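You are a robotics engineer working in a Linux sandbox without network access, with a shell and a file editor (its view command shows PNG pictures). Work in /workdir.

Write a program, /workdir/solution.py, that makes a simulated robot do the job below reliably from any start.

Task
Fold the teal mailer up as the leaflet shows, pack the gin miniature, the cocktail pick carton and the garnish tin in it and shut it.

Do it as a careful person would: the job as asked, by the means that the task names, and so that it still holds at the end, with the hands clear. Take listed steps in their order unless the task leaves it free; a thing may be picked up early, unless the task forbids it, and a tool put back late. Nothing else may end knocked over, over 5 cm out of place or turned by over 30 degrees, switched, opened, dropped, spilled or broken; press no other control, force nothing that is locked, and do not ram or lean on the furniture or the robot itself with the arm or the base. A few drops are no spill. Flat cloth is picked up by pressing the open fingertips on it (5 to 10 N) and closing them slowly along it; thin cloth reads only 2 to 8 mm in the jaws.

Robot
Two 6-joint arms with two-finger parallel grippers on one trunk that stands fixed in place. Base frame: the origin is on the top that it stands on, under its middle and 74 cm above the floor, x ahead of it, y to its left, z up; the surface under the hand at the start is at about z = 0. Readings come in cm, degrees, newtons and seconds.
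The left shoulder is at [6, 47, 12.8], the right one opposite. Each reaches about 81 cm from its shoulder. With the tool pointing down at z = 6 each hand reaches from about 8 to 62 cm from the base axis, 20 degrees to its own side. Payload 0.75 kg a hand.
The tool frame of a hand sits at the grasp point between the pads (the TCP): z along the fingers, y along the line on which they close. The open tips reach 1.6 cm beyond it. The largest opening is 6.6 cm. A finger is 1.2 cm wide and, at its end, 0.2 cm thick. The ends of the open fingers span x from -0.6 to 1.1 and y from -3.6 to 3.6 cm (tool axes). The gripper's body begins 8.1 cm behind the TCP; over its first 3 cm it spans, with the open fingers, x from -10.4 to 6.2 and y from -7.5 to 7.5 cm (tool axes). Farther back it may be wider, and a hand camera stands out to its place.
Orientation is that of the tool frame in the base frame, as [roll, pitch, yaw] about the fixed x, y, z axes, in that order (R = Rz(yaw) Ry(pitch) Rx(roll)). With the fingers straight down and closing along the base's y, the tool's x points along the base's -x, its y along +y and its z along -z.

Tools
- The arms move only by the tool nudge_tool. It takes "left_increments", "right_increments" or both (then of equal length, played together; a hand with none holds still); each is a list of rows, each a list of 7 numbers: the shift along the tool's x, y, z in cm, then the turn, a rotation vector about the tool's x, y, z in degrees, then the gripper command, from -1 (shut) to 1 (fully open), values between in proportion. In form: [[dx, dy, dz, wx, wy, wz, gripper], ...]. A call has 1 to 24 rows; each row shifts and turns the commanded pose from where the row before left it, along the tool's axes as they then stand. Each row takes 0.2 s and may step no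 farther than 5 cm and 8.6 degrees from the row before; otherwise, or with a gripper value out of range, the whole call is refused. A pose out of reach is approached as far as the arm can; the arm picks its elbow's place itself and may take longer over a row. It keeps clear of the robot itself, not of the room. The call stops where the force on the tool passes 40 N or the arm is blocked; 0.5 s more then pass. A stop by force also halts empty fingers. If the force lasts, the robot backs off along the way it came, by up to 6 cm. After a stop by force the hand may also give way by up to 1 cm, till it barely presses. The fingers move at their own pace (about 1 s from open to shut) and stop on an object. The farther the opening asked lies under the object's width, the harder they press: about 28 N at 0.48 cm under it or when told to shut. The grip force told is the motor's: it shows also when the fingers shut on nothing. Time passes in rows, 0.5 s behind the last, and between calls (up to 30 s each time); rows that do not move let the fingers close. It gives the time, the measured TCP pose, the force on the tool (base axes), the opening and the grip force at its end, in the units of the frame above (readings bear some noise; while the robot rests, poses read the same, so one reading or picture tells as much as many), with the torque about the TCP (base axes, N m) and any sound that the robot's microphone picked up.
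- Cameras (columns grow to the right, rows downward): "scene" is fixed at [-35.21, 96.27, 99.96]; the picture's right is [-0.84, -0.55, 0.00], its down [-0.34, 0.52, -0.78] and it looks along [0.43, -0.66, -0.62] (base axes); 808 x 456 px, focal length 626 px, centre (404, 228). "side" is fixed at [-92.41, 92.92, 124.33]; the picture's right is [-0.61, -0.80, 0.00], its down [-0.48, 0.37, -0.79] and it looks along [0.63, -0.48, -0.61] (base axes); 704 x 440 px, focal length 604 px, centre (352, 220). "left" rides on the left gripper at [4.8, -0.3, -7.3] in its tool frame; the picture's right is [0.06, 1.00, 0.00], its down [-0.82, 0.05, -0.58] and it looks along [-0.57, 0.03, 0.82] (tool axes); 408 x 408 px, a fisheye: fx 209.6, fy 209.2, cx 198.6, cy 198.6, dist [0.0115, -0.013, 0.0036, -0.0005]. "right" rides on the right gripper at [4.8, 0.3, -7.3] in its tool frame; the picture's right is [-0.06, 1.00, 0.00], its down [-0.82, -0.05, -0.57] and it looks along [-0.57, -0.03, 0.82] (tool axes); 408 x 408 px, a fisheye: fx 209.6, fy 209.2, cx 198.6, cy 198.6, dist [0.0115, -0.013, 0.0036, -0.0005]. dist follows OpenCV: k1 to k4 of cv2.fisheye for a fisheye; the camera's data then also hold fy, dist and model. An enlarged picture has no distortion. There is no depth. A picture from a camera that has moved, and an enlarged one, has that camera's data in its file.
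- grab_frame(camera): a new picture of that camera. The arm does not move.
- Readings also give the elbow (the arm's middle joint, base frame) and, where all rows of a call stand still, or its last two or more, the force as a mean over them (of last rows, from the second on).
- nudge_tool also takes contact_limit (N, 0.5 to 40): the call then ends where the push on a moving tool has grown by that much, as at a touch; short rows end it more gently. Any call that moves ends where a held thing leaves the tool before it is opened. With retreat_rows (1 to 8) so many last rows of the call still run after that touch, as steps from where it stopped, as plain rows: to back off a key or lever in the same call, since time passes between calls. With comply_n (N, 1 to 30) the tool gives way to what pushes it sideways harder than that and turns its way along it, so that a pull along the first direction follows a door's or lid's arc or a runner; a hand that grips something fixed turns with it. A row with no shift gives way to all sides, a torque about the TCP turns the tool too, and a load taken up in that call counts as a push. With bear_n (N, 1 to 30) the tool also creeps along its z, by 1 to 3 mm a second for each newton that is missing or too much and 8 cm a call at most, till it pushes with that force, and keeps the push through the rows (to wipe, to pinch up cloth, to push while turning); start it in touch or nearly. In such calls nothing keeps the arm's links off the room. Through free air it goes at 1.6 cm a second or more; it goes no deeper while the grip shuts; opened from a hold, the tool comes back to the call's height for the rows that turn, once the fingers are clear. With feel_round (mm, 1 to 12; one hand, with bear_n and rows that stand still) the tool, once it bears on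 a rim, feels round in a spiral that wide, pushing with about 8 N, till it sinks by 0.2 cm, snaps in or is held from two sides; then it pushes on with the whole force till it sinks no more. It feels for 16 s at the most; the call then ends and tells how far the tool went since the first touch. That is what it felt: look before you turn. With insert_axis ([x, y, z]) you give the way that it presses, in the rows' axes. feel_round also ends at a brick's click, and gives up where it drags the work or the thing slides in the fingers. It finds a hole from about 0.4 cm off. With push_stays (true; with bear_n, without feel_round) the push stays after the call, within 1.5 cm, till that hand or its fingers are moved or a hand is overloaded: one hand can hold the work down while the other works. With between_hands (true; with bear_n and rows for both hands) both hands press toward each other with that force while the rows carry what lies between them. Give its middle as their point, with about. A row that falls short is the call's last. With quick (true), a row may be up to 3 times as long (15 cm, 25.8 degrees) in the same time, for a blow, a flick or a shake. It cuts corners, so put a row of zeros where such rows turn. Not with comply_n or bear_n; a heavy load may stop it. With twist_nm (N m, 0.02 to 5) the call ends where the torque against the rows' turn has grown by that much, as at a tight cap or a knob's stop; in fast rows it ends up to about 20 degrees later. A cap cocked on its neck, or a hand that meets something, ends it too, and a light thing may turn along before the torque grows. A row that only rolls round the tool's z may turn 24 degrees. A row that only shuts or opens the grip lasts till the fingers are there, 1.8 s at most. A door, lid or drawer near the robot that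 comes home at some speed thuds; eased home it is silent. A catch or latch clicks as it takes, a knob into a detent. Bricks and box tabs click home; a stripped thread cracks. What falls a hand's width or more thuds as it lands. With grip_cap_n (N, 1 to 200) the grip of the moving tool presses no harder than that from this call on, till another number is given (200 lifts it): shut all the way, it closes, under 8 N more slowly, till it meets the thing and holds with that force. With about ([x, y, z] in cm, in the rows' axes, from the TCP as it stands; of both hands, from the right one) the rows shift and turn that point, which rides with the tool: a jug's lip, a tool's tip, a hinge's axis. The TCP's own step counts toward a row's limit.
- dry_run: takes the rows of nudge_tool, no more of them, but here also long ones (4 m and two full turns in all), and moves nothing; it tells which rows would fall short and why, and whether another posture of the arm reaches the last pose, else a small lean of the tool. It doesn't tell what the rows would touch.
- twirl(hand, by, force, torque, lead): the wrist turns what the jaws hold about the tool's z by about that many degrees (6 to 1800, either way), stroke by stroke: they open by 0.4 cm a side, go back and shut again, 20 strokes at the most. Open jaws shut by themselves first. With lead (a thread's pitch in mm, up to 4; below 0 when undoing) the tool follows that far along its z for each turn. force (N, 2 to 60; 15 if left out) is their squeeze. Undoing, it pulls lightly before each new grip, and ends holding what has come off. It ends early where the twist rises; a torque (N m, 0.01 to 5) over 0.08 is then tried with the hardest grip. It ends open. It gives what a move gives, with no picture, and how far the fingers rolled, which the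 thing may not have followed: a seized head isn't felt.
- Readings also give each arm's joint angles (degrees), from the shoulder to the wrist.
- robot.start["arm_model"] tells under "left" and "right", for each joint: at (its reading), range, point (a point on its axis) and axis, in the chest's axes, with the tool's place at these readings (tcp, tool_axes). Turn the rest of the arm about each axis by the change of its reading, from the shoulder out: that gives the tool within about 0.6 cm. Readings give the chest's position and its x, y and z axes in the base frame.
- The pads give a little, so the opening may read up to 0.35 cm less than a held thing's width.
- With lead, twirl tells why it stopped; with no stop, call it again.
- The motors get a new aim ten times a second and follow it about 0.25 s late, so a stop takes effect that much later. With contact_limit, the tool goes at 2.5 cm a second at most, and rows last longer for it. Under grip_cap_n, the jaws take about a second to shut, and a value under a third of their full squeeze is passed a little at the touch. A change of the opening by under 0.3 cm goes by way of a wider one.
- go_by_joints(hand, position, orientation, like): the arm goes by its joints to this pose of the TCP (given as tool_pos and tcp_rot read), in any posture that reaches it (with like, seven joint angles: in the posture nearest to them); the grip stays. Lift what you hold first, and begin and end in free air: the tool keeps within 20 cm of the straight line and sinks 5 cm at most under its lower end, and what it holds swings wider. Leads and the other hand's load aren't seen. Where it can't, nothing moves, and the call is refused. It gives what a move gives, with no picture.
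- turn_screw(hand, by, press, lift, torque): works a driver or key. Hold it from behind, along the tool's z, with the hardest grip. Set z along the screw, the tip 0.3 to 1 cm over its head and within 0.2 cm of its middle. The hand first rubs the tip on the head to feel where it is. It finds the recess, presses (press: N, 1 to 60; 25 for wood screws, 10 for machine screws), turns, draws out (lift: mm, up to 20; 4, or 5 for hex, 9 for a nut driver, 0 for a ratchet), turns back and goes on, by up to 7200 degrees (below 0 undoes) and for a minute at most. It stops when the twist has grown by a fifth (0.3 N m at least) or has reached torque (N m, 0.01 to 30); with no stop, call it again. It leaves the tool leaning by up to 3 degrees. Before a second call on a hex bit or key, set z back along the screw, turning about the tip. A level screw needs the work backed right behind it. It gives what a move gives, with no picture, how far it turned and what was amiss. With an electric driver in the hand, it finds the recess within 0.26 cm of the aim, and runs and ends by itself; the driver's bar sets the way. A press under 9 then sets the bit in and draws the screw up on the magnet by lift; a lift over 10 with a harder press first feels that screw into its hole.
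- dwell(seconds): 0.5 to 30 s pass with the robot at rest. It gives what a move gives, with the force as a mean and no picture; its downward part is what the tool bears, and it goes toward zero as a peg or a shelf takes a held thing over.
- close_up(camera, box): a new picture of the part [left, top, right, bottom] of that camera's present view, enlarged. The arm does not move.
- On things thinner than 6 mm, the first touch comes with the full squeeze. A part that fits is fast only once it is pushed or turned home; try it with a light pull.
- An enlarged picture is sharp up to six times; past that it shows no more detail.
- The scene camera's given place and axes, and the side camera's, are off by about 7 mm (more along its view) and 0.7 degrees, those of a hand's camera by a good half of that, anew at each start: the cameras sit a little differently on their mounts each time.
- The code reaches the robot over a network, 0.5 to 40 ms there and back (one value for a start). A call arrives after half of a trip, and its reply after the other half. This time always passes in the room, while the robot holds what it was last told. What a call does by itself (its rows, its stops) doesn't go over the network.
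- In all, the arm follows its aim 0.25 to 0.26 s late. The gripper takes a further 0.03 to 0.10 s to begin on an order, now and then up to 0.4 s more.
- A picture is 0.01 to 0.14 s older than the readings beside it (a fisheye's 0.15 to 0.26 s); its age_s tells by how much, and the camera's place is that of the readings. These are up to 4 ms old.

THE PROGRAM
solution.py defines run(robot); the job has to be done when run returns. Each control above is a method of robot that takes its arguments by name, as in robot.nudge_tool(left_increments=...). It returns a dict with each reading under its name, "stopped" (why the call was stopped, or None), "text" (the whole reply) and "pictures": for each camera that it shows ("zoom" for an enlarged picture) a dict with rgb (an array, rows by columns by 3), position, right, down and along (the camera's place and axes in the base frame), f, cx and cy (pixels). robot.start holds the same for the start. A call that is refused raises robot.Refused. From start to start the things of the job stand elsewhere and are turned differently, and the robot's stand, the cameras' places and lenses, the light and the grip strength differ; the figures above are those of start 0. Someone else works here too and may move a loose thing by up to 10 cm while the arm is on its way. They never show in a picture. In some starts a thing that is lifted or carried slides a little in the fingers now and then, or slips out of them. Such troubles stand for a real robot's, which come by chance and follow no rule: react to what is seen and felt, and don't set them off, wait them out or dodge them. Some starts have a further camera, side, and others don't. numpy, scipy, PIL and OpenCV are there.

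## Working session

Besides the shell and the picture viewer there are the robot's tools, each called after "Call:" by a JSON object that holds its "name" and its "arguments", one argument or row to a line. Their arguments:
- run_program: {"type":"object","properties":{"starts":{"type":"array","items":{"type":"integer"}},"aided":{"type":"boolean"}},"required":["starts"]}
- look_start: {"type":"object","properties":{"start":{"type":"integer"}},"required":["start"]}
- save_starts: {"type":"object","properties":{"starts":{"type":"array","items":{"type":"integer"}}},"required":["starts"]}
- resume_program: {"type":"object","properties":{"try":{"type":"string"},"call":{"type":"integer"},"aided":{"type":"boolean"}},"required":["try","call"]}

Start 0 reads:
clock: 0.0
left_tool_pos: [39.53, 47.07, 20.45]
left_tcp_rot: [180.0, -0.6, 180.0]
left_ft_force: [-0.4, -0.2, 0.3]
left_moment: [-0.01, 0.04, 0.03]
left_finger_gap: 6.6
left_grasp_force: 0.0
left_joint angles: [-0.1, -3.9, 0.0, 99.1, 0.0, 85.4, -0.2]
left_elbow: [9.72, 47.1, 42.87]
right_tool_pos: [31.74, -33.68, 32.39]
right_tcp_rot: [-179.7, -0.4, -179.9]
right_ft_force: [-0.8, -0.6, -0.4]
right_moment: [0.0, -0.01, -0.04]
right_finger_gap: 6.6
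right_grasp_force: 0.2
right_joint angles: [27.4, -10.2, 0.0, 82.9, 0.0, 107.9, 27.3]
right_elbow: [6.49, -47.03, 43.28]
chest position: [-0.01, 0.01, 12.8]
chest axes: [[1.0, 0.0004, 0.0], [-0.0004, 1.0, 0.0], [0.0, 0.0, 1.0]]
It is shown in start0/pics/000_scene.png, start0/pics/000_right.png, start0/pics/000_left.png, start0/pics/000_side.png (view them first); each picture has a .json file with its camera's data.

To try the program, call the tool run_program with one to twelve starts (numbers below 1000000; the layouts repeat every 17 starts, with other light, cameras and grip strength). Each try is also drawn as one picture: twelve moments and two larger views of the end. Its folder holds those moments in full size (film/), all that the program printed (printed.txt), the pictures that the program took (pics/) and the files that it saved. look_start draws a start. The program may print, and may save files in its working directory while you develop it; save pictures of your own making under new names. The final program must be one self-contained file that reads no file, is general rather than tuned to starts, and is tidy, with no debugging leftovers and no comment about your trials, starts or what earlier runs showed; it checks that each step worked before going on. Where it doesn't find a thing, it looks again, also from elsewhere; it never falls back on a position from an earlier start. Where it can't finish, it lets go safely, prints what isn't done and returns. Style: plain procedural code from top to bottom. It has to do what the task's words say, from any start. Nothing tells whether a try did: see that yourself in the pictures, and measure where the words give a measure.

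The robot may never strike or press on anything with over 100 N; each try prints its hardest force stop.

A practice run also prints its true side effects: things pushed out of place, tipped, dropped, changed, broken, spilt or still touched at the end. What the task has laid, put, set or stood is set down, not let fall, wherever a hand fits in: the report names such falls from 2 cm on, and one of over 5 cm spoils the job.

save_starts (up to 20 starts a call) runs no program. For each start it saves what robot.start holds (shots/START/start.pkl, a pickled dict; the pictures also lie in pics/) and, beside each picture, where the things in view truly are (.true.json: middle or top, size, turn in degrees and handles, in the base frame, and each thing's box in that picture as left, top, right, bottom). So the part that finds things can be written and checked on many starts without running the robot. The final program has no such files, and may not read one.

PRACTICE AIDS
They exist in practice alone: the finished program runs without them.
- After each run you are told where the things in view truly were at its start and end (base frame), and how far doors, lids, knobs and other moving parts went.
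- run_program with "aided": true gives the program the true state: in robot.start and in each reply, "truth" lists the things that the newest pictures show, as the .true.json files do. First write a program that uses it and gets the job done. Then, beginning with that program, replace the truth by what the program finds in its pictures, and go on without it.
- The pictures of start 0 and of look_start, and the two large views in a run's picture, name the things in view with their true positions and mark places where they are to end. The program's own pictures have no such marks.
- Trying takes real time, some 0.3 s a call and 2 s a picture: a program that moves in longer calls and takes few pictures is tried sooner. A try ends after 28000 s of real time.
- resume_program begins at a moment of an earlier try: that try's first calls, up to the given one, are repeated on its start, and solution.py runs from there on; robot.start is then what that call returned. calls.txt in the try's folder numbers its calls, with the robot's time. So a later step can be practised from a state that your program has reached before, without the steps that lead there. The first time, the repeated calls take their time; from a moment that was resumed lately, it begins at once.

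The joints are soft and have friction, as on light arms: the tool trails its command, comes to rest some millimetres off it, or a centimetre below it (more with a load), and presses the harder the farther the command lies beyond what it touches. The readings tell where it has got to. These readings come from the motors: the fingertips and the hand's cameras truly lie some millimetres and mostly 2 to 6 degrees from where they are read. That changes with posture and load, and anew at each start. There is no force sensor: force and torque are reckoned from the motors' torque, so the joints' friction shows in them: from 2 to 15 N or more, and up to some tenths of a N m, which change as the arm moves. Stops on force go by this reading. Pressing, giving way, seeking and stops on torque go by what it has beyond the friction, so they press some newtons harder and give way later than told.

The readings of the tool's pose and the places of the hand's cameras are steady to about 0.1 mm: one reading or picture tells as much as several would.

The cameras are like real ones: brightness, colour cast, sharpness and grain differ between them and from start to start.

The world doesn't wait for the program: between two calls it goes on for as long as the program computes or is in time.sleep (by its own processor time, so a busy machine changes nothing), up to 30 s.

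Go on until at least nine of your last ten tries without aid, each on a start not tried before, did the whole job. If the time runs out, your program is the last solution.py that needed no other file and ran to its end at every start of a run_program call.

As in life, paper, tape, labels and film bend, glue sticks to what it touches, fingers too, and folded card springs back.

```bash
cd /workdir; ls -laR . | head -60; nproc; free -g; python3 -c "import sys; print(sys.version)"; pip list 2>/dev/null | head -50
```

```text
.:
total 16
drwxr-xr-x  4 agent agent 4096 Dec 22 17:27 .
drwxr-xr-x 22 root  root  4096 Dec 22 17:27 ..
drwxr-xr-x  2 agent agent 4096 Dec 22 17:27 pics
drwxr-xr-x  3 agent agent 4096 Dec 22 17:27 start0

./pics:
total 8
drwxr-xr-x 2 agent agent 4096 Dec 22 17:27 .
drwxr-xr-x 4 agent agent 4096 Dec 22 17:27 ..

./start0:
total 12
drwxr-xr-x 3 agent agent 4096 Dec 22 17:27 .
drwxr-xr-x 4 agent agent 4096 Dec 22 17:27 ..
drwxr-xr-x 2 agent agent 4096 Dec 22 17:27 pics

./start0/pics:
total 1308
drwxr-xr-x 2 agent agent   4096 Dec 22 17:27 .
drwxr-xr-x 3 agent agent   4096 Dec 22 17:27 ..
-rw-r--r-- 1 agent agent    272 Jan  1  1970 000_left.json
-rw-r--r-- 1 agent agent 179931 Jan  1  1970 000_left.png
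-rw-r--r-- 1 agent agent    273 Jan  1  1970 000_right.json
-rw-r--r-- 1 agent agent 213095 Jan  1  1970 000_right.png
-rw-r--r-- 1 agent agent    196 Jan  1  1970 000_scene.json
-rw-r--r-- 1 agent agent 480113 Jan  1  1970 000_scene.png
-rw-r--r-- 1 agent agent    198 Jan  1  1970 000_side.json
-rw-r--r-- 1 agent agent 430118 Jan  1  1970 000_side.png
2
               total        used        free      shared  buff/cache   available
Mem:               3           0           3           0           0           3
Swap:              0           0           0
3.13.15 (main, Aug  5 2026, 12:25:43) [GCC 15.3.0]
```

View /workdir/start0/pics/000_scene.png

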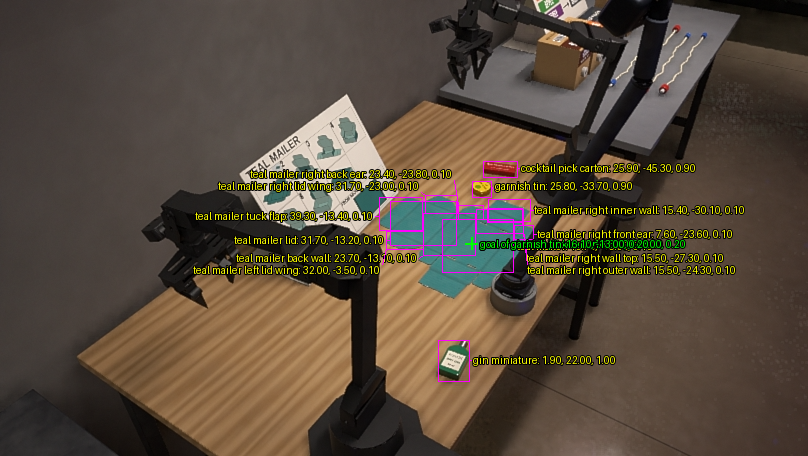

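View /workdir/start0/pics/000_right.png

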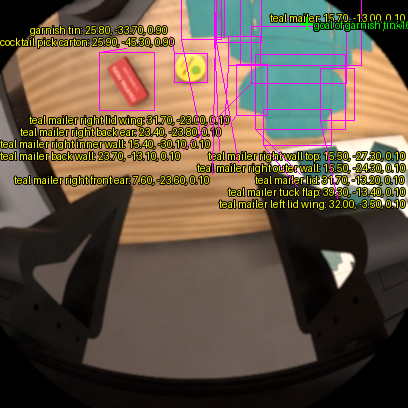

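View /workdir/start0/pics/000_left.png

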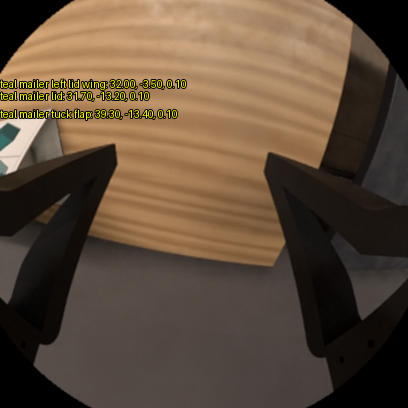

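View /workdir/start0/pics/000_side.png

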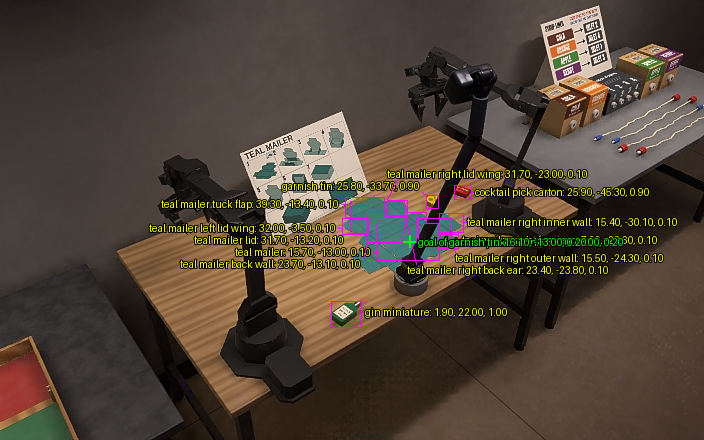

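Call:
{"name": "save_starts", "arguments": {
  "starts": [0,1,2,3,4,5,6,7,8,9,10,11,12,13,14,15,16]
}}

```text
shots/0: start.pkl, pics/000_scene.true.json, pics/000_right.true.json, pics/000_left.true.json, pics/000_side.true.json
shots/1: start.pkl, pics/000_scene.true.json, pics/000_right.true.json, pics/000_left.true.json, pics/000_side.true.json
shots/2: start.pkl, pics/000_scene.true.json, pics/000_right.true.json, pics/000_left.true.json, pics/000_side.true.json
shots/3: start.pkl, pics/000_scene.true.json, pics/000_right.true.json, pics/000_left.true.json, pics/000_side.true.json
shots/4: start.pkl, pics/000_scene.true.json, pics/000_right.true.json, pics/000_left.true.json, pics/000_side.true.json
shots/5: start.pkl, pics/000_scene.true.json, pics/000_right.true.json, pics/000_left.true.json, pics/000_side.true.json
shots/6: start.pkl, pics/000_scene.true.json, pics/000_right.true.json, pics/000_left.true.json, pics/000_side.true.json
shots/7: start.pkl, pics/000_scene.true.json, pics/000_right.true.json, pics/000_left.true.json, pics/000_side.true.json
shots/8: start.pkl, pics/000_scene.true.json, pics/000_right.true.json, pics/000_left.true.json, pics/000_side.true.json
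shots/9: start.pkl, pics/000_scene.true.json, pics/000_right.true.json, pics/000_left.true.json, pics/000_side.true.json
shots/10: start.pkl, pics/000_scene.true.json, pics/000_right.true.json, pics/000_left.true.json, pics/000_side.true.json
shots/11: start.pkl, pics/000_scene.true.json, pics/000_right.true.json, pics/000_left.true.json, pics/000_side.true.json
shots/12: start.pkl, pics/000_scene.true.json, pics/000_right.true.json, pics/000_left.true.json, pics/000_side.true.json
shots/13: start.pkl, pics/000_scene.true.json, pics/000_right.true.json, pics/000_left.true.json, pics/000_side.true.json
shots/14: start.pkl, pics/000_scene.true.json, pics/000_right.true.json, pics/000_left.true.json, pics/000_side.true.json
shots/15: start.pkl, pics/000_scene.true.json, pics/000_right.true.json, pics/000_left.true.json, pics/000_side.true.json
shots/16: start.pkl, pics/000_scene.true.json, pics/000_right.true.json, pics/000_left.true.json, pics/000_side.true.json
```

```bash
cd /workdir; cat start0/pics/*.json; ls -R shots | head -40; python3 -c "
import numpy, scipy, cv2, PIL; print(numpy.__version__, scipy.__version__, cv2.__version__, PIL.__version__)
try:
    import matplotlib; print('mpl')
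except Exception as e: print(e)
try:
    import mujoco; print('mujoco')
except Exception as e: print(e)
"
```

```text
{"position": [34.96, 46.85, 27.83], "right": [-0.0578, 0.9984, -0.0001], "down": [0.8234, 0.0477, 0.5655], "along": [0.5645, 0.0326, -0.8247], "f": 209.6, "cx": 198.6, "cy": 198.6, "fy": 209.2, "dist": [0.0115, -0.013, 0.0036, -0.0005], "model": "fisheye", "age_s": 0.243}{"position": [27.09, -33.33, 39.64], "right": [0.0601, 0.9982, -0.0058], "down": [0.8219, -0.0462, 0.5678], "along": [0.5665, -0.0389, -0.8231], "f": 209.6, "cx": 198.6, "cy": 198.6, "fy": 209.2, "dist": [0.0115, -0.013, 0.0036, -0.0005], "model": "fisheye", "age_s": 0.24}{"position": [-35.21, 96.27, 99.96], "right": [-0.837, -0.5472, 0.0], "down": [-0.3401, 0.5202, -0.7834], "along": [0.4287, -0.6557, -0.6215], "f": 626.4, "cx": 404.0, "cy": 228.0, "age_s": 0.094}{"position": [-92.41, 92.92, 124.33], "right": [-0.6052, -0.7961, 0.0], "down": [-0.4847, 0.3685, -0.7933], "along": [0.6315, -0.4801, -0.6088], "f": 604.4, "cx": 352.0, "cy": 220.0, "age_s": 0.059}shots:
0
1
10
11
12
13
14
15
16
2
3
4
5
6
7
8
9

shots/0:
pics
start.pkl

shots/0/pics:
000_left.json
000_left.png
000_left.true.json
000_right.json
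000_right.png
000_right.true.json
000_scene.json
000_scene.png
000_scene.true.json
000_side.json
000_side.png
000_side.true.json

shots/1:
pics
start.pkl
2.3.5 1.16.1 4.12.0 12.3.0
No module named 'matplotlib'
mujoco
```

```bash
cd /workdir; cat shots/0/pics/000_scene.true.json; python3 -c "
import pickle
s=pickle.load(open('shots/0/start.pkl','rb'))
for k,v in s.items():
    if k=='pictures':
        for c,p in v.items(): print(c,{a:(b.shape if hasattr(b,'shape') else b) for a,b in p.items()})
    else: print(k,repr(v))
"; python3 -c "import mujoco; print(mujoco.__version__)"; python3 -m pip list 2>/dev/null; ls $(python3 -c "import numpy,os; print(os.path.dirname(os.path.dirname(numpy.__file__)))")
```

```text
{"time_s": 0.0, "things": [{"name": "teal mailer", "centre": [15.7, -13.0, 0.1], "size": [17.1, 10.7, 0.2], "yaw": -91.0, "tilt": 0, "foot_top_z": [0.0, 0.2], "box": [442, 219, 513, 272]}, {"name": "gin miniature", "centre": [1.9, 22.0, 1.0], "size": [4.6, 9.1, 2.0], "yaw": -172.0, "tilt": 0, "foot_top_z": [0.0, 2.0], "box": [438, 340, 469, 381]}, {"name": "teal mailer inside", "top": [16.1, -13.0, 0.2], "size": [13.2, 8.1], "yaw": -91.0}, {"name": "cocktail pick carton", "centre": [25.9, -45.3, 0.9], "size": [9.0, 4.0, 1.7], "yaw": -161.0, "tilt": 0, "foot_top_z": [0.0, 1.7], "box": [483, 161, 517, 177]}, {"name": "garnish tin", "centre": [25.8, -33.7, 0.9], "size": [5.4, 5.4, 1.8], "yaw": -36.0, "tilt": 0, "foot_top_z": [0.0, 1.8], "box": [472, 181, 491, 197]}, {"name": "teal mailer right lid wing", "centre": [31.7, -23.0, 0.1], "handles": [[32.8, -24.8, 0.1]], "moves": "turns", "axis": [-1.0, 0.01, 0.0], "pivot": [31.5, -21.0, 0.1], "now": 0.0, "shut_open": [90.0, 0.0], "box": [425, 195, 457, 213]}, {"name": "teal mailer right back ear", "centre": [23.4, -23.8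, 0.1], "handles": [[23.0, -25.6, 0.1]], "moves": "turns", "axis": [-1.0, 0.01, 0.0], "pivot": [23.7, -21.5, 0.1], "now": 0.0, "shut_open": [90.0, 0.0], "box": [458, 205, 483, 219]}, {"name": "teal mailer right inner wall", "centre": [15.4, -30.1, 0.1], "handles": [[15.4, -32.0, 0.1]], "moves": "turns", "axis": [-1.0, 0.01, 0.0], "pivot": [15.5, -27.5, 0.1], "now": 0.0, "shut_open": [90.0, 0.0], "box": [488, 199, 530, 221]}, {"name": "teal mailer right wall top", "centre": [15.5, -27.3, 0.1], "moves": "turns", "axis": [-1.0, 0.01, 0.0], "pivot": [15.5, -27.0, 0.1], "now": 0.0, "shut_open": [90.0, 0.0], "box": [487, 208, 522, 222]}, {"name": "teal mailer right outer wall", "centre": [15.5, -24.3, 0.1], "moves": "turns", "axis": [-1.0, 0.01, 0.0], "pivot": [15.6, -21.6, 0.1], "now": -0.0, "shut_open": [90.0, 0.0], "box": [476, 209, 523, 233]}, {"name": "teal mailer lid", "centre": [31.7, -13.2, 0.1], "moves": "turns", "axis": [-0.01, -1.0, 0.0], "pivot": [26.4, -13.2, 0.1], "now": -0.0, "shut_open": [90.0, 0.0], "box": [390, 201, 456, 245]}, {"name": "teal mailer tuck flap", "centre": [39.3, -13.4, 0.1], "handles": [[40.9, -13.4, 0.1]], "moves": "turns", "axis": [-0.01, -1.0, 0.0], "pivot": [36.9, -13.3, 0.1], "now": -0.0, "shut_open": [90.0, 0.0], "box": [379, 197, 422, 230]}, {"name": "teal mailer back wall", "centre": [23.7, -13.1, 0.1], "moves": "turns", "axis": [-0.01, -1.0, 0.0], "pivot": [21.0, -13.1, 0.1], "now": -0.0, "shut_open": [90.0, 0.0], "box": [423, 213, 475, 255]}, {"name": "teal mailer right front ear", "centre": [7.6, -23.6, 0.1], "handles": [[8.0, -25.4, 0.1]], "moves": "turns", "axis": [-1.0, 0.01, 0.0], "pivot": [7.5, -21.2, 0.1], "now": -0.0, "shut_open": [90.0, 0.0], "box": [514, 225, 533, 239]}, {"name": "teal mailer left lid wing", "centre": [32.0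, -3.5, 0.1], "handles": [[33.1, -1.7, 0.1]], "moves": "turns", "axis": [1.0, -0.01, 0.0], "pivot": [31.7, -5.5, 0.1], "now": 0.0, "shut_open": [90.0, 0.0], "box": [386, 231, 423, 249]}]}stopped None
text 'clock: 0.0\nleft_tool_pos: [39.53, 47.07, 20.45]\nleft_tcp_rot: [180.0, -0.6, 180.0]\nleft_ft_force: [-0.4, -0.2, 0.3]\nleft_moment: [-0.01, 0.04, 0.03]\nleft_finger_gap: 6.6\nleft_grasp_force: 0.0\nleft_joint angles: [-0.1, -3.9, 0.0, 99.1, 0.0, 85.4, -0.2]\nleft_elbow: [9.72, 47.1, 42.87]\nright_tool_pos: [31.74, -33.68, 32.39]\nright_tcp_rot: [-179.7, -0.4, -179.9]\nright_ft_force: [-0.8, -0.6, -0.4]\nright_moment: [0.0, -0.01, -0.04]\nright_finger_gap: 6.6\nright_grasp_force: 0.2\nright_joint angles: [27.4, -10.2, 0.0, 82.9, 0.0, 107.9, 27.3]\nright_elbow: [6.49, -47.03, 43.28]\nchest position: [-0.01, 0.01, 12.8]\nchest axes: [[1.0, 0.0004, 0.0], [-0.0004, 1.0, 0.0], [0.0, 0.0, 1.0]]'
clock 0.0
left_tool_pos [39.53, 47.07, 20.45]
left_tcp_rot [180.0, -0.6, 180.0]
left_ft_force [-0.4, -0.2, 0.3]
left_moment [-0.01, 0.04, 0.03]
left_finger_gap 6.6
left_grasp_force 0.0
left_joint angles [-0.1, -3.9, 0.0, 99.1, 0.0, 85.4, -0.2]
left_elbow [9.72, 47.1, 42.87]
right_tool_pos [31.74, -33.68, 32.39]
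right_tcp_rot [-179.7, -0.4, -179.9]
right_ft_force [-0.8, -0.6, -0.4]
right_moment [0.0, -0.01, -0.04]
right_finger_gap 6.6
right_grasp_force 0.2
right_joint angles [27.4, -10.2, 0.0, 82.9, 0.0, 107.9, 27.3]
right_elbow [6.49, -47.03, 43.28]
chest position [-0.01, 0.01, 12.8]
chest axes [[1.0, 0.0004, 0.0], [-0.0004, 1.0, 0.0], [0.0, 0.0, 1.0]]
scene {'position': (3,), 'right': (3,), 'down': (3,), 'along': (3,), 'f': 626.4, 'cx': 404.0, 'cy': 228.0, 'age_s': 0.094, 'rgb': (456, 808, 3)}
right {'position': (3,), 'right': (3,), 'down': (3,), 'along': (3,), 'f': 209.6, 'cx': 198.6, 'cy': 198.6, 'fy': 209.2, 'dist': (4,), 'model': 'fisheye', 'age_s': 0.24, 'rgb': (408, 408, 3)}
left {'position': (3,), 'right': (3,), 'down': (3,), 'along': (3,), 'f': 209.6, 'cx': 198.6, 'cy': 198.6, 'fy': 209.2, 'dist': (4,), 'model': 'fisheye', 'age_s': 0.243, 'rgb': (408, 408, 3)}
side {'position': (3,), 'right': (3,), 'down': (3,), 'along': (3,), 'f': 604.4, 'cx': 352.0, 'cy': 220.0, 'age_s': 0.059, 'rgb': (440, 704, 3)}
arm_model {'left': {'at': [-0.1, -3.94, 0.0, 99.15, 0.04, 85.39, -0.21], 'range': [[-175.0, 175.0], [-104.0, 70.0], [0.0, 0.0], [2.0, 178.0], [-175.0, 175.0], [-105.0, 126.0], [-175.0, 175.0]], 'point': [[6.0, 47.0, -4.8], [6.0, 47.0, 0.0], [6.0, 47.0, 0.0], [9.88, 47.01, 30.34], [29.8, 47.04, 28.53], [39.76, 47.06, 27.62], [39.65, 47.05, 17.14]], 'axis': [[0.0, 0.0, -1.0], [-0.0017, 1.0, 0.0], [0.0, 0.0, 0.0], [-0.0017, 1.0, 0.0], [-0.9959, -0.0017, 0.0908], [-0.0018, 1.0, -0.0008], [0.0105, 0.0008, 0.9999]], 'slides': [False, False, False, False, False, False, False], 'tcp': [39.55, 47.04, 7.64], 'tool_axes': [[-1.0, 0.0012, 0.0097], [0.0012, 1.0, -0.0008], [-0.0097, -0.0008, -1.0]]}, 'right': {'at': [27.38, -10.25, 0.0, 82.86, -0.04, 107.93, 27.29], 'range': [[-175.0,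 175.0], [-104.0, 70.0], [0.0, 0.0], [2.0, 178.0], [-175.0, 175.0], [-105.0, 126.0], [-175.0, 175.0]], 'point': [[6.0, -47.0, -4.8], [6.0, -47.0, 0.0], [6.0, -47.0, 0.0], [6.46, -46.76, 30.58], [23.41, -37.98, 36.56], [31.89, -33.59, 39.55], [31.8, -33.64, 29.07]], 'axis': [[0.0, 0.0, 1.0], [-0.46, 0.8879, 0.0], [0.0, 0.0, 0.0], [-0.46, 0.8879, 0.0], [0.8474, 0.439, 0.2987], [-0.4598, 0.888, -0.0006], [-0.0082, -0.005, -1.0]], 'slides': [False, False, False, False, False, False, False], 'tcp': [31.73, -33.69, 19.57], 'tool_axes': [[-1.0, -0.0006, 0.0074], [-0.0006, 1.0, -0.005], [-0.0074, -0.005, -1.0]]}}
3.10.0
OpenGL
PIL
__pycache__
absl
absl_py-2.2.2.dist-info
etils
etils-1.12.0.dist-info
fsspec
fsspec-2024.12.0.dist-info
glfw
glfw-2.10.0.dist-info
importlib_resources
importlib_resources-6.4.4.dist-info
mujoco
mujoco-3.10.0.dist-info
mujoco.libs
numpy
numpy-2.3.5.dist-info
numpy.libs
pillow-12.3.0.dist-info
pillow.libs
pyopengl-3.1.10.dist-info
scipy
scipy-1.16.1.dist-info
scipy.libs
typing_extensions-4.15.0.dist-info
typing_extensions.py
zipp
zipp-3.21.0.dist-info
```

```bash
cd /workdir; python3 -c "
import json,glob,pickle
for i in range(17):
    T={}
    for f in glob.glob(f'shots/{i}/pics/*.true.json'):
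        for t in json.load(open(f))['things']: T[t['name']]=t
    s=pickle.load(open(f'shots/{i}/start.pkl','rb'))
    print(i, s['left_tool_pos'], s['right_tool_pos'], s['chest position'], list(s['pictures']), s['pictures']['scene']['position'], s['pictures']['scene']['rgb'].shape,s['pictures']['left']['rgb'].shape, s['arm_model']['left']['point'][0])
    for n in T:
        if n.startswith('teal mailer ') and n!='teal mailer inside': continue
        t=T[n]; print('    ',n,t.get('centre',t.get('top')),t['size'],t['yaw'])
"
python3 - <<'E'
from PIL import Image
ims=[Image.open(f'/workdir/shots/{i}/pics/000_scene.png') for i in range(17)]
for k in range(3):
    W=Image.new('RGB',(808*2,456*3))
    for j,im in enumerate(ims[k*6:k*6+6]):
        W.paste(im,((j%2)*808,(j//2)*456))
    W.save(f'/workdir/pics/m{k}.png')
E
```

```text
0 [39.53, 47.07, 20.45] [31.74, -33.68, 32.39] [-0.01, 0.01, 12.8] ['scene', 'right', 'left', 'side'] [-35.21  96.27  99.96] (456, 808, 3) (408, 408, 3) [6.0, 47.0, -4.8]
     teal mailer [15.7, -13.0, 0.1] [17.1, 10.7, 0.2] -91.0
     gin miniature [1.9, 22.0, 1.0] [4.6, 9.1, 2.0] -172.0
     teal mailer inside [16.1, -13.0, 0.2] [13.2, 8.1] -91.0
     cocktail pick carton [25.9, -45.3, 0.9] [9.0, 4.0, 1.7] -161.0
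     garnish tin [25.8, -33.7, 0.9] [5.4, 5.4, 1.8] -36.0
1 [39.64, 46.97, 26.55] [27.09, -37.21, 27.09] [0.01, -0.0, 12.78] ['scene', 'right', 'left', 'side'] [-41.24  52.54  86.95] (456, 808, 3) (408, 408, 3) [6.0, 47.0, -4.8]
     teal mailer [10.6, -20.3, 0.1] [17.1, 10.7, 0.2] -71.0
     gin miniature [2.7, 14.6, 1.0] [4.6, 9.1, 2.0] -138.0
     teal mailer inside [11.0, -20.2, 0.2] [13.2, 8.1] -71.0
     cocktail pick carton [23.4, -37.0, 1.0] [9.0, 4.0, 1.7] 16.0
     garnish tin [23.6, -52.0, 0.9] [5.4, 5.4, 1.8] 48.0
     leaflet [50.4, -20.1, 13.3] [42.0, 19.3, 26.5] -74.0
2 [43.56, 31.78, 20.65] [34.29, -8.78, 24.98] [-0.01, -0.01, 12.8] ['scene', 'right', 'left', 'side'] [ 51.51  73.7  106.36] (456, 808, 3) (408, 408, 3) [6.0, 47.0, -4.8]
     teal mailer [17.4, 1.4, 0.1] [17.1, 10.7, 0.2] 55.0
     gin miniature [5.4, -31.6, 1.0] [4.6, 9.1, 2.0] -175.0
     teal mailer inside [17.0, 1.6, 0.2] [13.2, 8.1] 55.0
     cocktail pick carton [18.0, 31.0, 0.9] [9.0, 4.0, 1.7] -178.0
     garnish tin [24.2, 19.9, 1.1] [5.4, 5.4, 1.8] -40.0
3 [32.27, 47.35, 26.41] [28.93, 0.17, 20.37] [0.0, 0.01, 12.8] ['scene', 'right', 'left', 'side'] [ 67.81 -49.04  64.51] (456, 808, 3) (408, 408, 3) [6.0, 47.0, -4.8]
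     teal mailer [25.8, 7.5, 0.1] [17.1, 10.7, 0.2] 99.0
     gin miniature [4.6, -26.3, 1.0] [4.6, 9.1, 2.0] 116.0
     teal mailer inside [25.4, 7.5, 0.2] [13.2, 8.1] 99.0
     cocktail pick carton [12.7, 31.3, 0.9] [9.0, 4.0, 1.7] -95.0
     garnish tin [26.5, 34.9, 0.9] [5.4, 5.4, 1.8] -164.0
4 [41.24, 32.28, 24.0] [28.95, -1.63, 20.45] [0.0, 0.01, 12.81] ['scene', 'right', 'left', 'side'] [ 78.07 -80.9  145.76] (456, 808, 3) (408, 408, 3) [6.0, 47.0, -4.8]
     teal mailer [31.5, 5.6, 0.1] [17.1, 10.7, 0.2] 90.0
     gin miniature [30.1, -28.4, 1.0] [4.6, 9.1, 2.0] 151.0
     teal mailer inside [31.1, 5.6, 0.2] [13.2, 8.1] 90.0
     cocktail pick carton [35.3, 27.5, 1.0] [9.0, 4.0, 1.7] -45.0
     garnish tin [7.7, 33.7, 0.9] [5.4, 5.4, 1.8] -108.0
5 [35.21, 29.53, 23.84] [28.98, 0.09, 20.43] [0.01, 0.01, 12.81] ['scene', 'right', 'left', 'side'] [ 69.61  87.3  151.43] (456, 808, 3) (408, 408, 3) [6.0, 47.0, -4.8]
     teal mailer [26.4, 5.8, 0.1] [17.1, 10.7, 0.2] 99.0
     gin miniature [28.0, -26.6, 1.0] [4.6, 9.1, 2.0] 42.0
     teal mailer inside [26.0, 5.7, 0.2] [13.2, 8.1] 99.0
     cocktail pick carton [8.3, 22.2, 0.9] [9.0, 4.0, 1.7] -11.0
     garnish tin [18.1, 36.9, 0.9] [5.4, 5.4, 1.8] -39.0
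6 [29.68, 29.5, 33.23] [28.89, -2.61, 22.59] [-0.0, 0.0, 12.8] ['scene', 'right', 'left', 'side'] [36.27 75.21 61.75] (456, 808, 3) (408, 408, 3) [6.0, 47.0, -4.8]
     teal mailer [23.4, 2.9, 0.1] [17.1, 10.7, 0.2] 109.0
     gin miniature [10.7, -24.0, 1.0] [4.6, 9.1, 2.0] 2.0
     teal mailer inside [23.0, 2.7, 0.2] [13.2, 8.1] 109.0
     cocktail pick carton [4.9, 20.5, 0.9] [9.0, 4.0, 1.7] -161.0
     garnish tin [26.8, 31.4, 0.9] [5.4, 5.4, 1.8] -58.0
7 [35.27, 40.69, 32.94] [28.96, -0.44, 20.38] [0.0, 0.0, 12.81] ['scene', 'right', 'left', 'side'] [ 75.98  89.65 151.19] (456, 808, 3) (408, 408, 3) [6.0, 47.0, -4.8]
     teal mailer [28.3, 10.9, 0.1] [17.1, 10.7, 0.2] 118.0
     gin miniature [15.1, -27.8, 1.0] [4.6, 9.1, 2.0] 159.0
     teal mailer inside [28.0, 10.8, 0.2] [13.2, 8.1] 118.0
     cocktail pick carton [28.3, 42.3, 0.9] [9.0, 4.0, 1.7] 16.0
     garnish tin [29.8, 32.3, 0.9] [5.4, 5.4, 1.8] 86.0
8 [29.23, 44.75, 26.19] [39.57, -47.02, 20.49] [0.02, -0.01, 12.8] ['scene', 'right', 'left', 'side'] [ 71.97 -60.47  71.69] (456, 808, 3) (408, 408, 3) [6.0, 47.0, -4.8]
     teal mailer [18.0, 5.7, 0.1] [17.1, 10.7, 0.2] 113.0
     gin miniature [32.2, -26.7, 1.0] [4.6, 9.1, 2.0] -173.0
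     teal mailer inside [17.7, 5.5, 0.2] [13.2, 8.1] 113.0
     cocktail pick carton [17.8, 33.8, 0.9] [9.0, 4.0, 1.7] -169.0
     garnish tin [22.1, 43.2, 0.9] [5.4, 5.4, 1.8] -150.0
9 [41.99, 29.72, 20.62] [28.85, -2.55, 20.41] [0.0, -0.01, 12.8] ['scene', 'right', 'left', 'side'] [ 82.76 -76.16  77.21] (456, 808, 3) (408, 408, 3) [6.0, 47.0, -4.8]
     teal mailer [23.1, -0.4, 0.1] [17.1, 10.7, 0.2] 117.0
     gin miniature [18.9, -25.9, 1.0] [4.6, 9.1, 2.0] -165.0
     teal mailer inside [22.7, -0.6, 0.2] [13.2, 8.1] 117.0
     cocktail pick carton [1.8, 19.8, 0.9] [9.0, 4.0, 1.7] 39.0
     garnish tin [16.2, 33.3, 0.9] [5.4, 5.4, 1.8] 33.0
10 [30.81, 41.68, 31.85] [39.61, -47.04, 20.45] [0.0, -0.0, 12.8] ['scene', 'right', 'left', 'side'] [ 43.56 -65.43  86.22] (456, 808, 3) (408, 408, 3) [6.0, 47.0, -4.8]
     teal mailer [20.1, 9.7, 0.1] [17.1, 10.7, 0.2] 123.0
     gin miniature [28.1, -25.4, 1.0] [4.6, 9.1, 2.0] -53.0
     teal mailer inside [19.7, 9.5, 0.2] [13.2, 8.1] 123.0
     cocktail pick carton [18.9, 35.3, 0.9] [9.0, 4.0, 1.7] -68.0
     garnish tin [30.7, 33.8, 0.9] [5.4, 5.4, 1.8] 39.0
11 [36.76, 19.97, 20.63] [34.9, -6.06, 20.46] [-0.0, 0.02, 12.81] ['scene', 'right', 'left', 'side'] [52.36 36.5  82.96] (456, 808, 3) (408, 408, 3) [6.0, 47.0, -4.8]
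     teal mailer [22.3, -3.8, 0.1] [17.1, 10.7, 0.2] 90.0
     gin miniature [4.4, -24.8, 1.0] [4.6, 9.1, 2.0] -37.0
     teal mailer inside [21.9, -3.8, 0.2] [13.2, 8.1] 90.0
     cocktail pick carton [4.9, 29.5, 0.9] [9.0, 4.0, 1.7] 106.0
     garnish tin [20.1, 25.2, 0.9] [5.4, 5.4, 1.8] -96.0
12 [36.66, 20.18, 20.64] [33.9, -10.2, 20.59] [-0.01, -0.02, 12.81] ['scene', 'right', 'left', 'side'] [ 73.26  53.27 104.07] (456, 808, 3) (408, 408, 3) [6.0, 47.0, -4.8]
     teal mailer [18.4, -3.7, 0.1] [17.1, 10.7, 0.2] 109.0
     gin miniature [4.1, -30.8, 1.0] [4.6, 9.1, 2.0] -63.0
     teal mailer inside [18.0, -3.8, 0.2] [13.2, 8.1] 109.0
     cocktail pick carton [25.3, 19.9, 0.9] [9.0, 4.0, 1.7] 121.0
     garnish tin [7.9, 32.2, 0.9] [5.4, 5.4, 1.8] -118.0
13 [35.97, 45.27, 23.55] [28.95, -1.12, 20.36] [0.01, 0.02, 12.78] ['scene', 'right', 'left', 'side'] [ 64.14 -33.32  75.45] (456, 808, 3) (408, 408, 3) [6.0, 47.0, -4.8]
     teal mailer [24.6, 4.6, 0.1] [17.1, 10.7, 0.2] 84.0
     gin miniature [3.3, -22.0, 1.0] [4.6, 9.1, 2.0] 25.0
     teal mailer inside [24.2, 4.6, 0.2] [13.2, 8.1] 84.0
     cocktail pick carton [24.9, 30.1, 0.9] [9.0, 4.0, 1.7] 19.0
     garnish tin [11.5, 34.1, 0.9] [5.4, 5.4, 1.8] 100.0
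14 [30.28, 28.87, 32.85] [28.92, 1.48, 20.31] [0.0, -0.02, 12.8] ['scene', 'right', 'left', 'side'] [107.94 113.87  94.43] (456, 808, 3) (408, 408, 3) [6.0, 47.0, -4.8]
     teal mailer [24.7, 5.0, 0.1] [17.1, 10.7, 0.2] 60.0
     gin miniature [17.7, -25.8, 1.0] [4.6, 9.1, 2.0] 13.0
     teal mailer inside [24.4, 5.2, 0.2] [13.2, 8.1] 60.0
     cocktail pick carton [27.1, 38.0, 0.9] [9.0, 4.0, 1.7] -133.0
     garnish tin [13.5, 35.1, 0.9] [5.4, 5.4, 1.8] -170.0
15 [30.1, 35.17, 32.61] [39.57, -46.96, 20.41] [0.02, 0.01, 12.81] ['scene', 'right', 'left', 'side'] [ 62.25 -44.88  95.36] (456, 808, 3) (408, 408, 3) [6.0, 47.0, -4.8]
     teal mailer [22.6, 25.1, 0.1] [17.1, 10.7, 0.2] 93.0
     gin miniature [24.6, -23.8, 1.0] [4.6, 9.1, 2.0] 168.0
     teal mailer inside [22.2, 25.1, 0.2] [13.2, 8.1] 93.0
     cocktail pick carton [12.7, 60.5, 0.9] [9.0, 4.0, 1.7] -68.0
     garnish tin [25.6, 55.1, 0.9] [5.4, 5.4, 1.8] 76.0
16 [32.2, 26.8, 30.12] [39.59, -47.02, 20.45] [0.01, 0.0, 12.8] ['scene', 'right', 'left', 'side'] [ 78.08 -66.78 107.86] (456, 808, 3) (408, 408, 3) [6.0, 47.0, -4.8]
     teal mailer [22.2, 5.6, 0.1] [17.1, 10.7, 0.2] 108.0
     gin miniature [10.2, -24.8, 1.0] [4.6, 9.1, 2.0] 82.0
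     teal mailer inside [21.8, 5.5, 0.2] [13.2, 8.1] 108.0
     cocktail pick carton [15.2, 22.3, 1.1] [9.0, 4.0, 1.7] 10.0
     garnish tin [3.3, 22.5, 0.9] [5.4, 5.4, 1.8] 111.0
```

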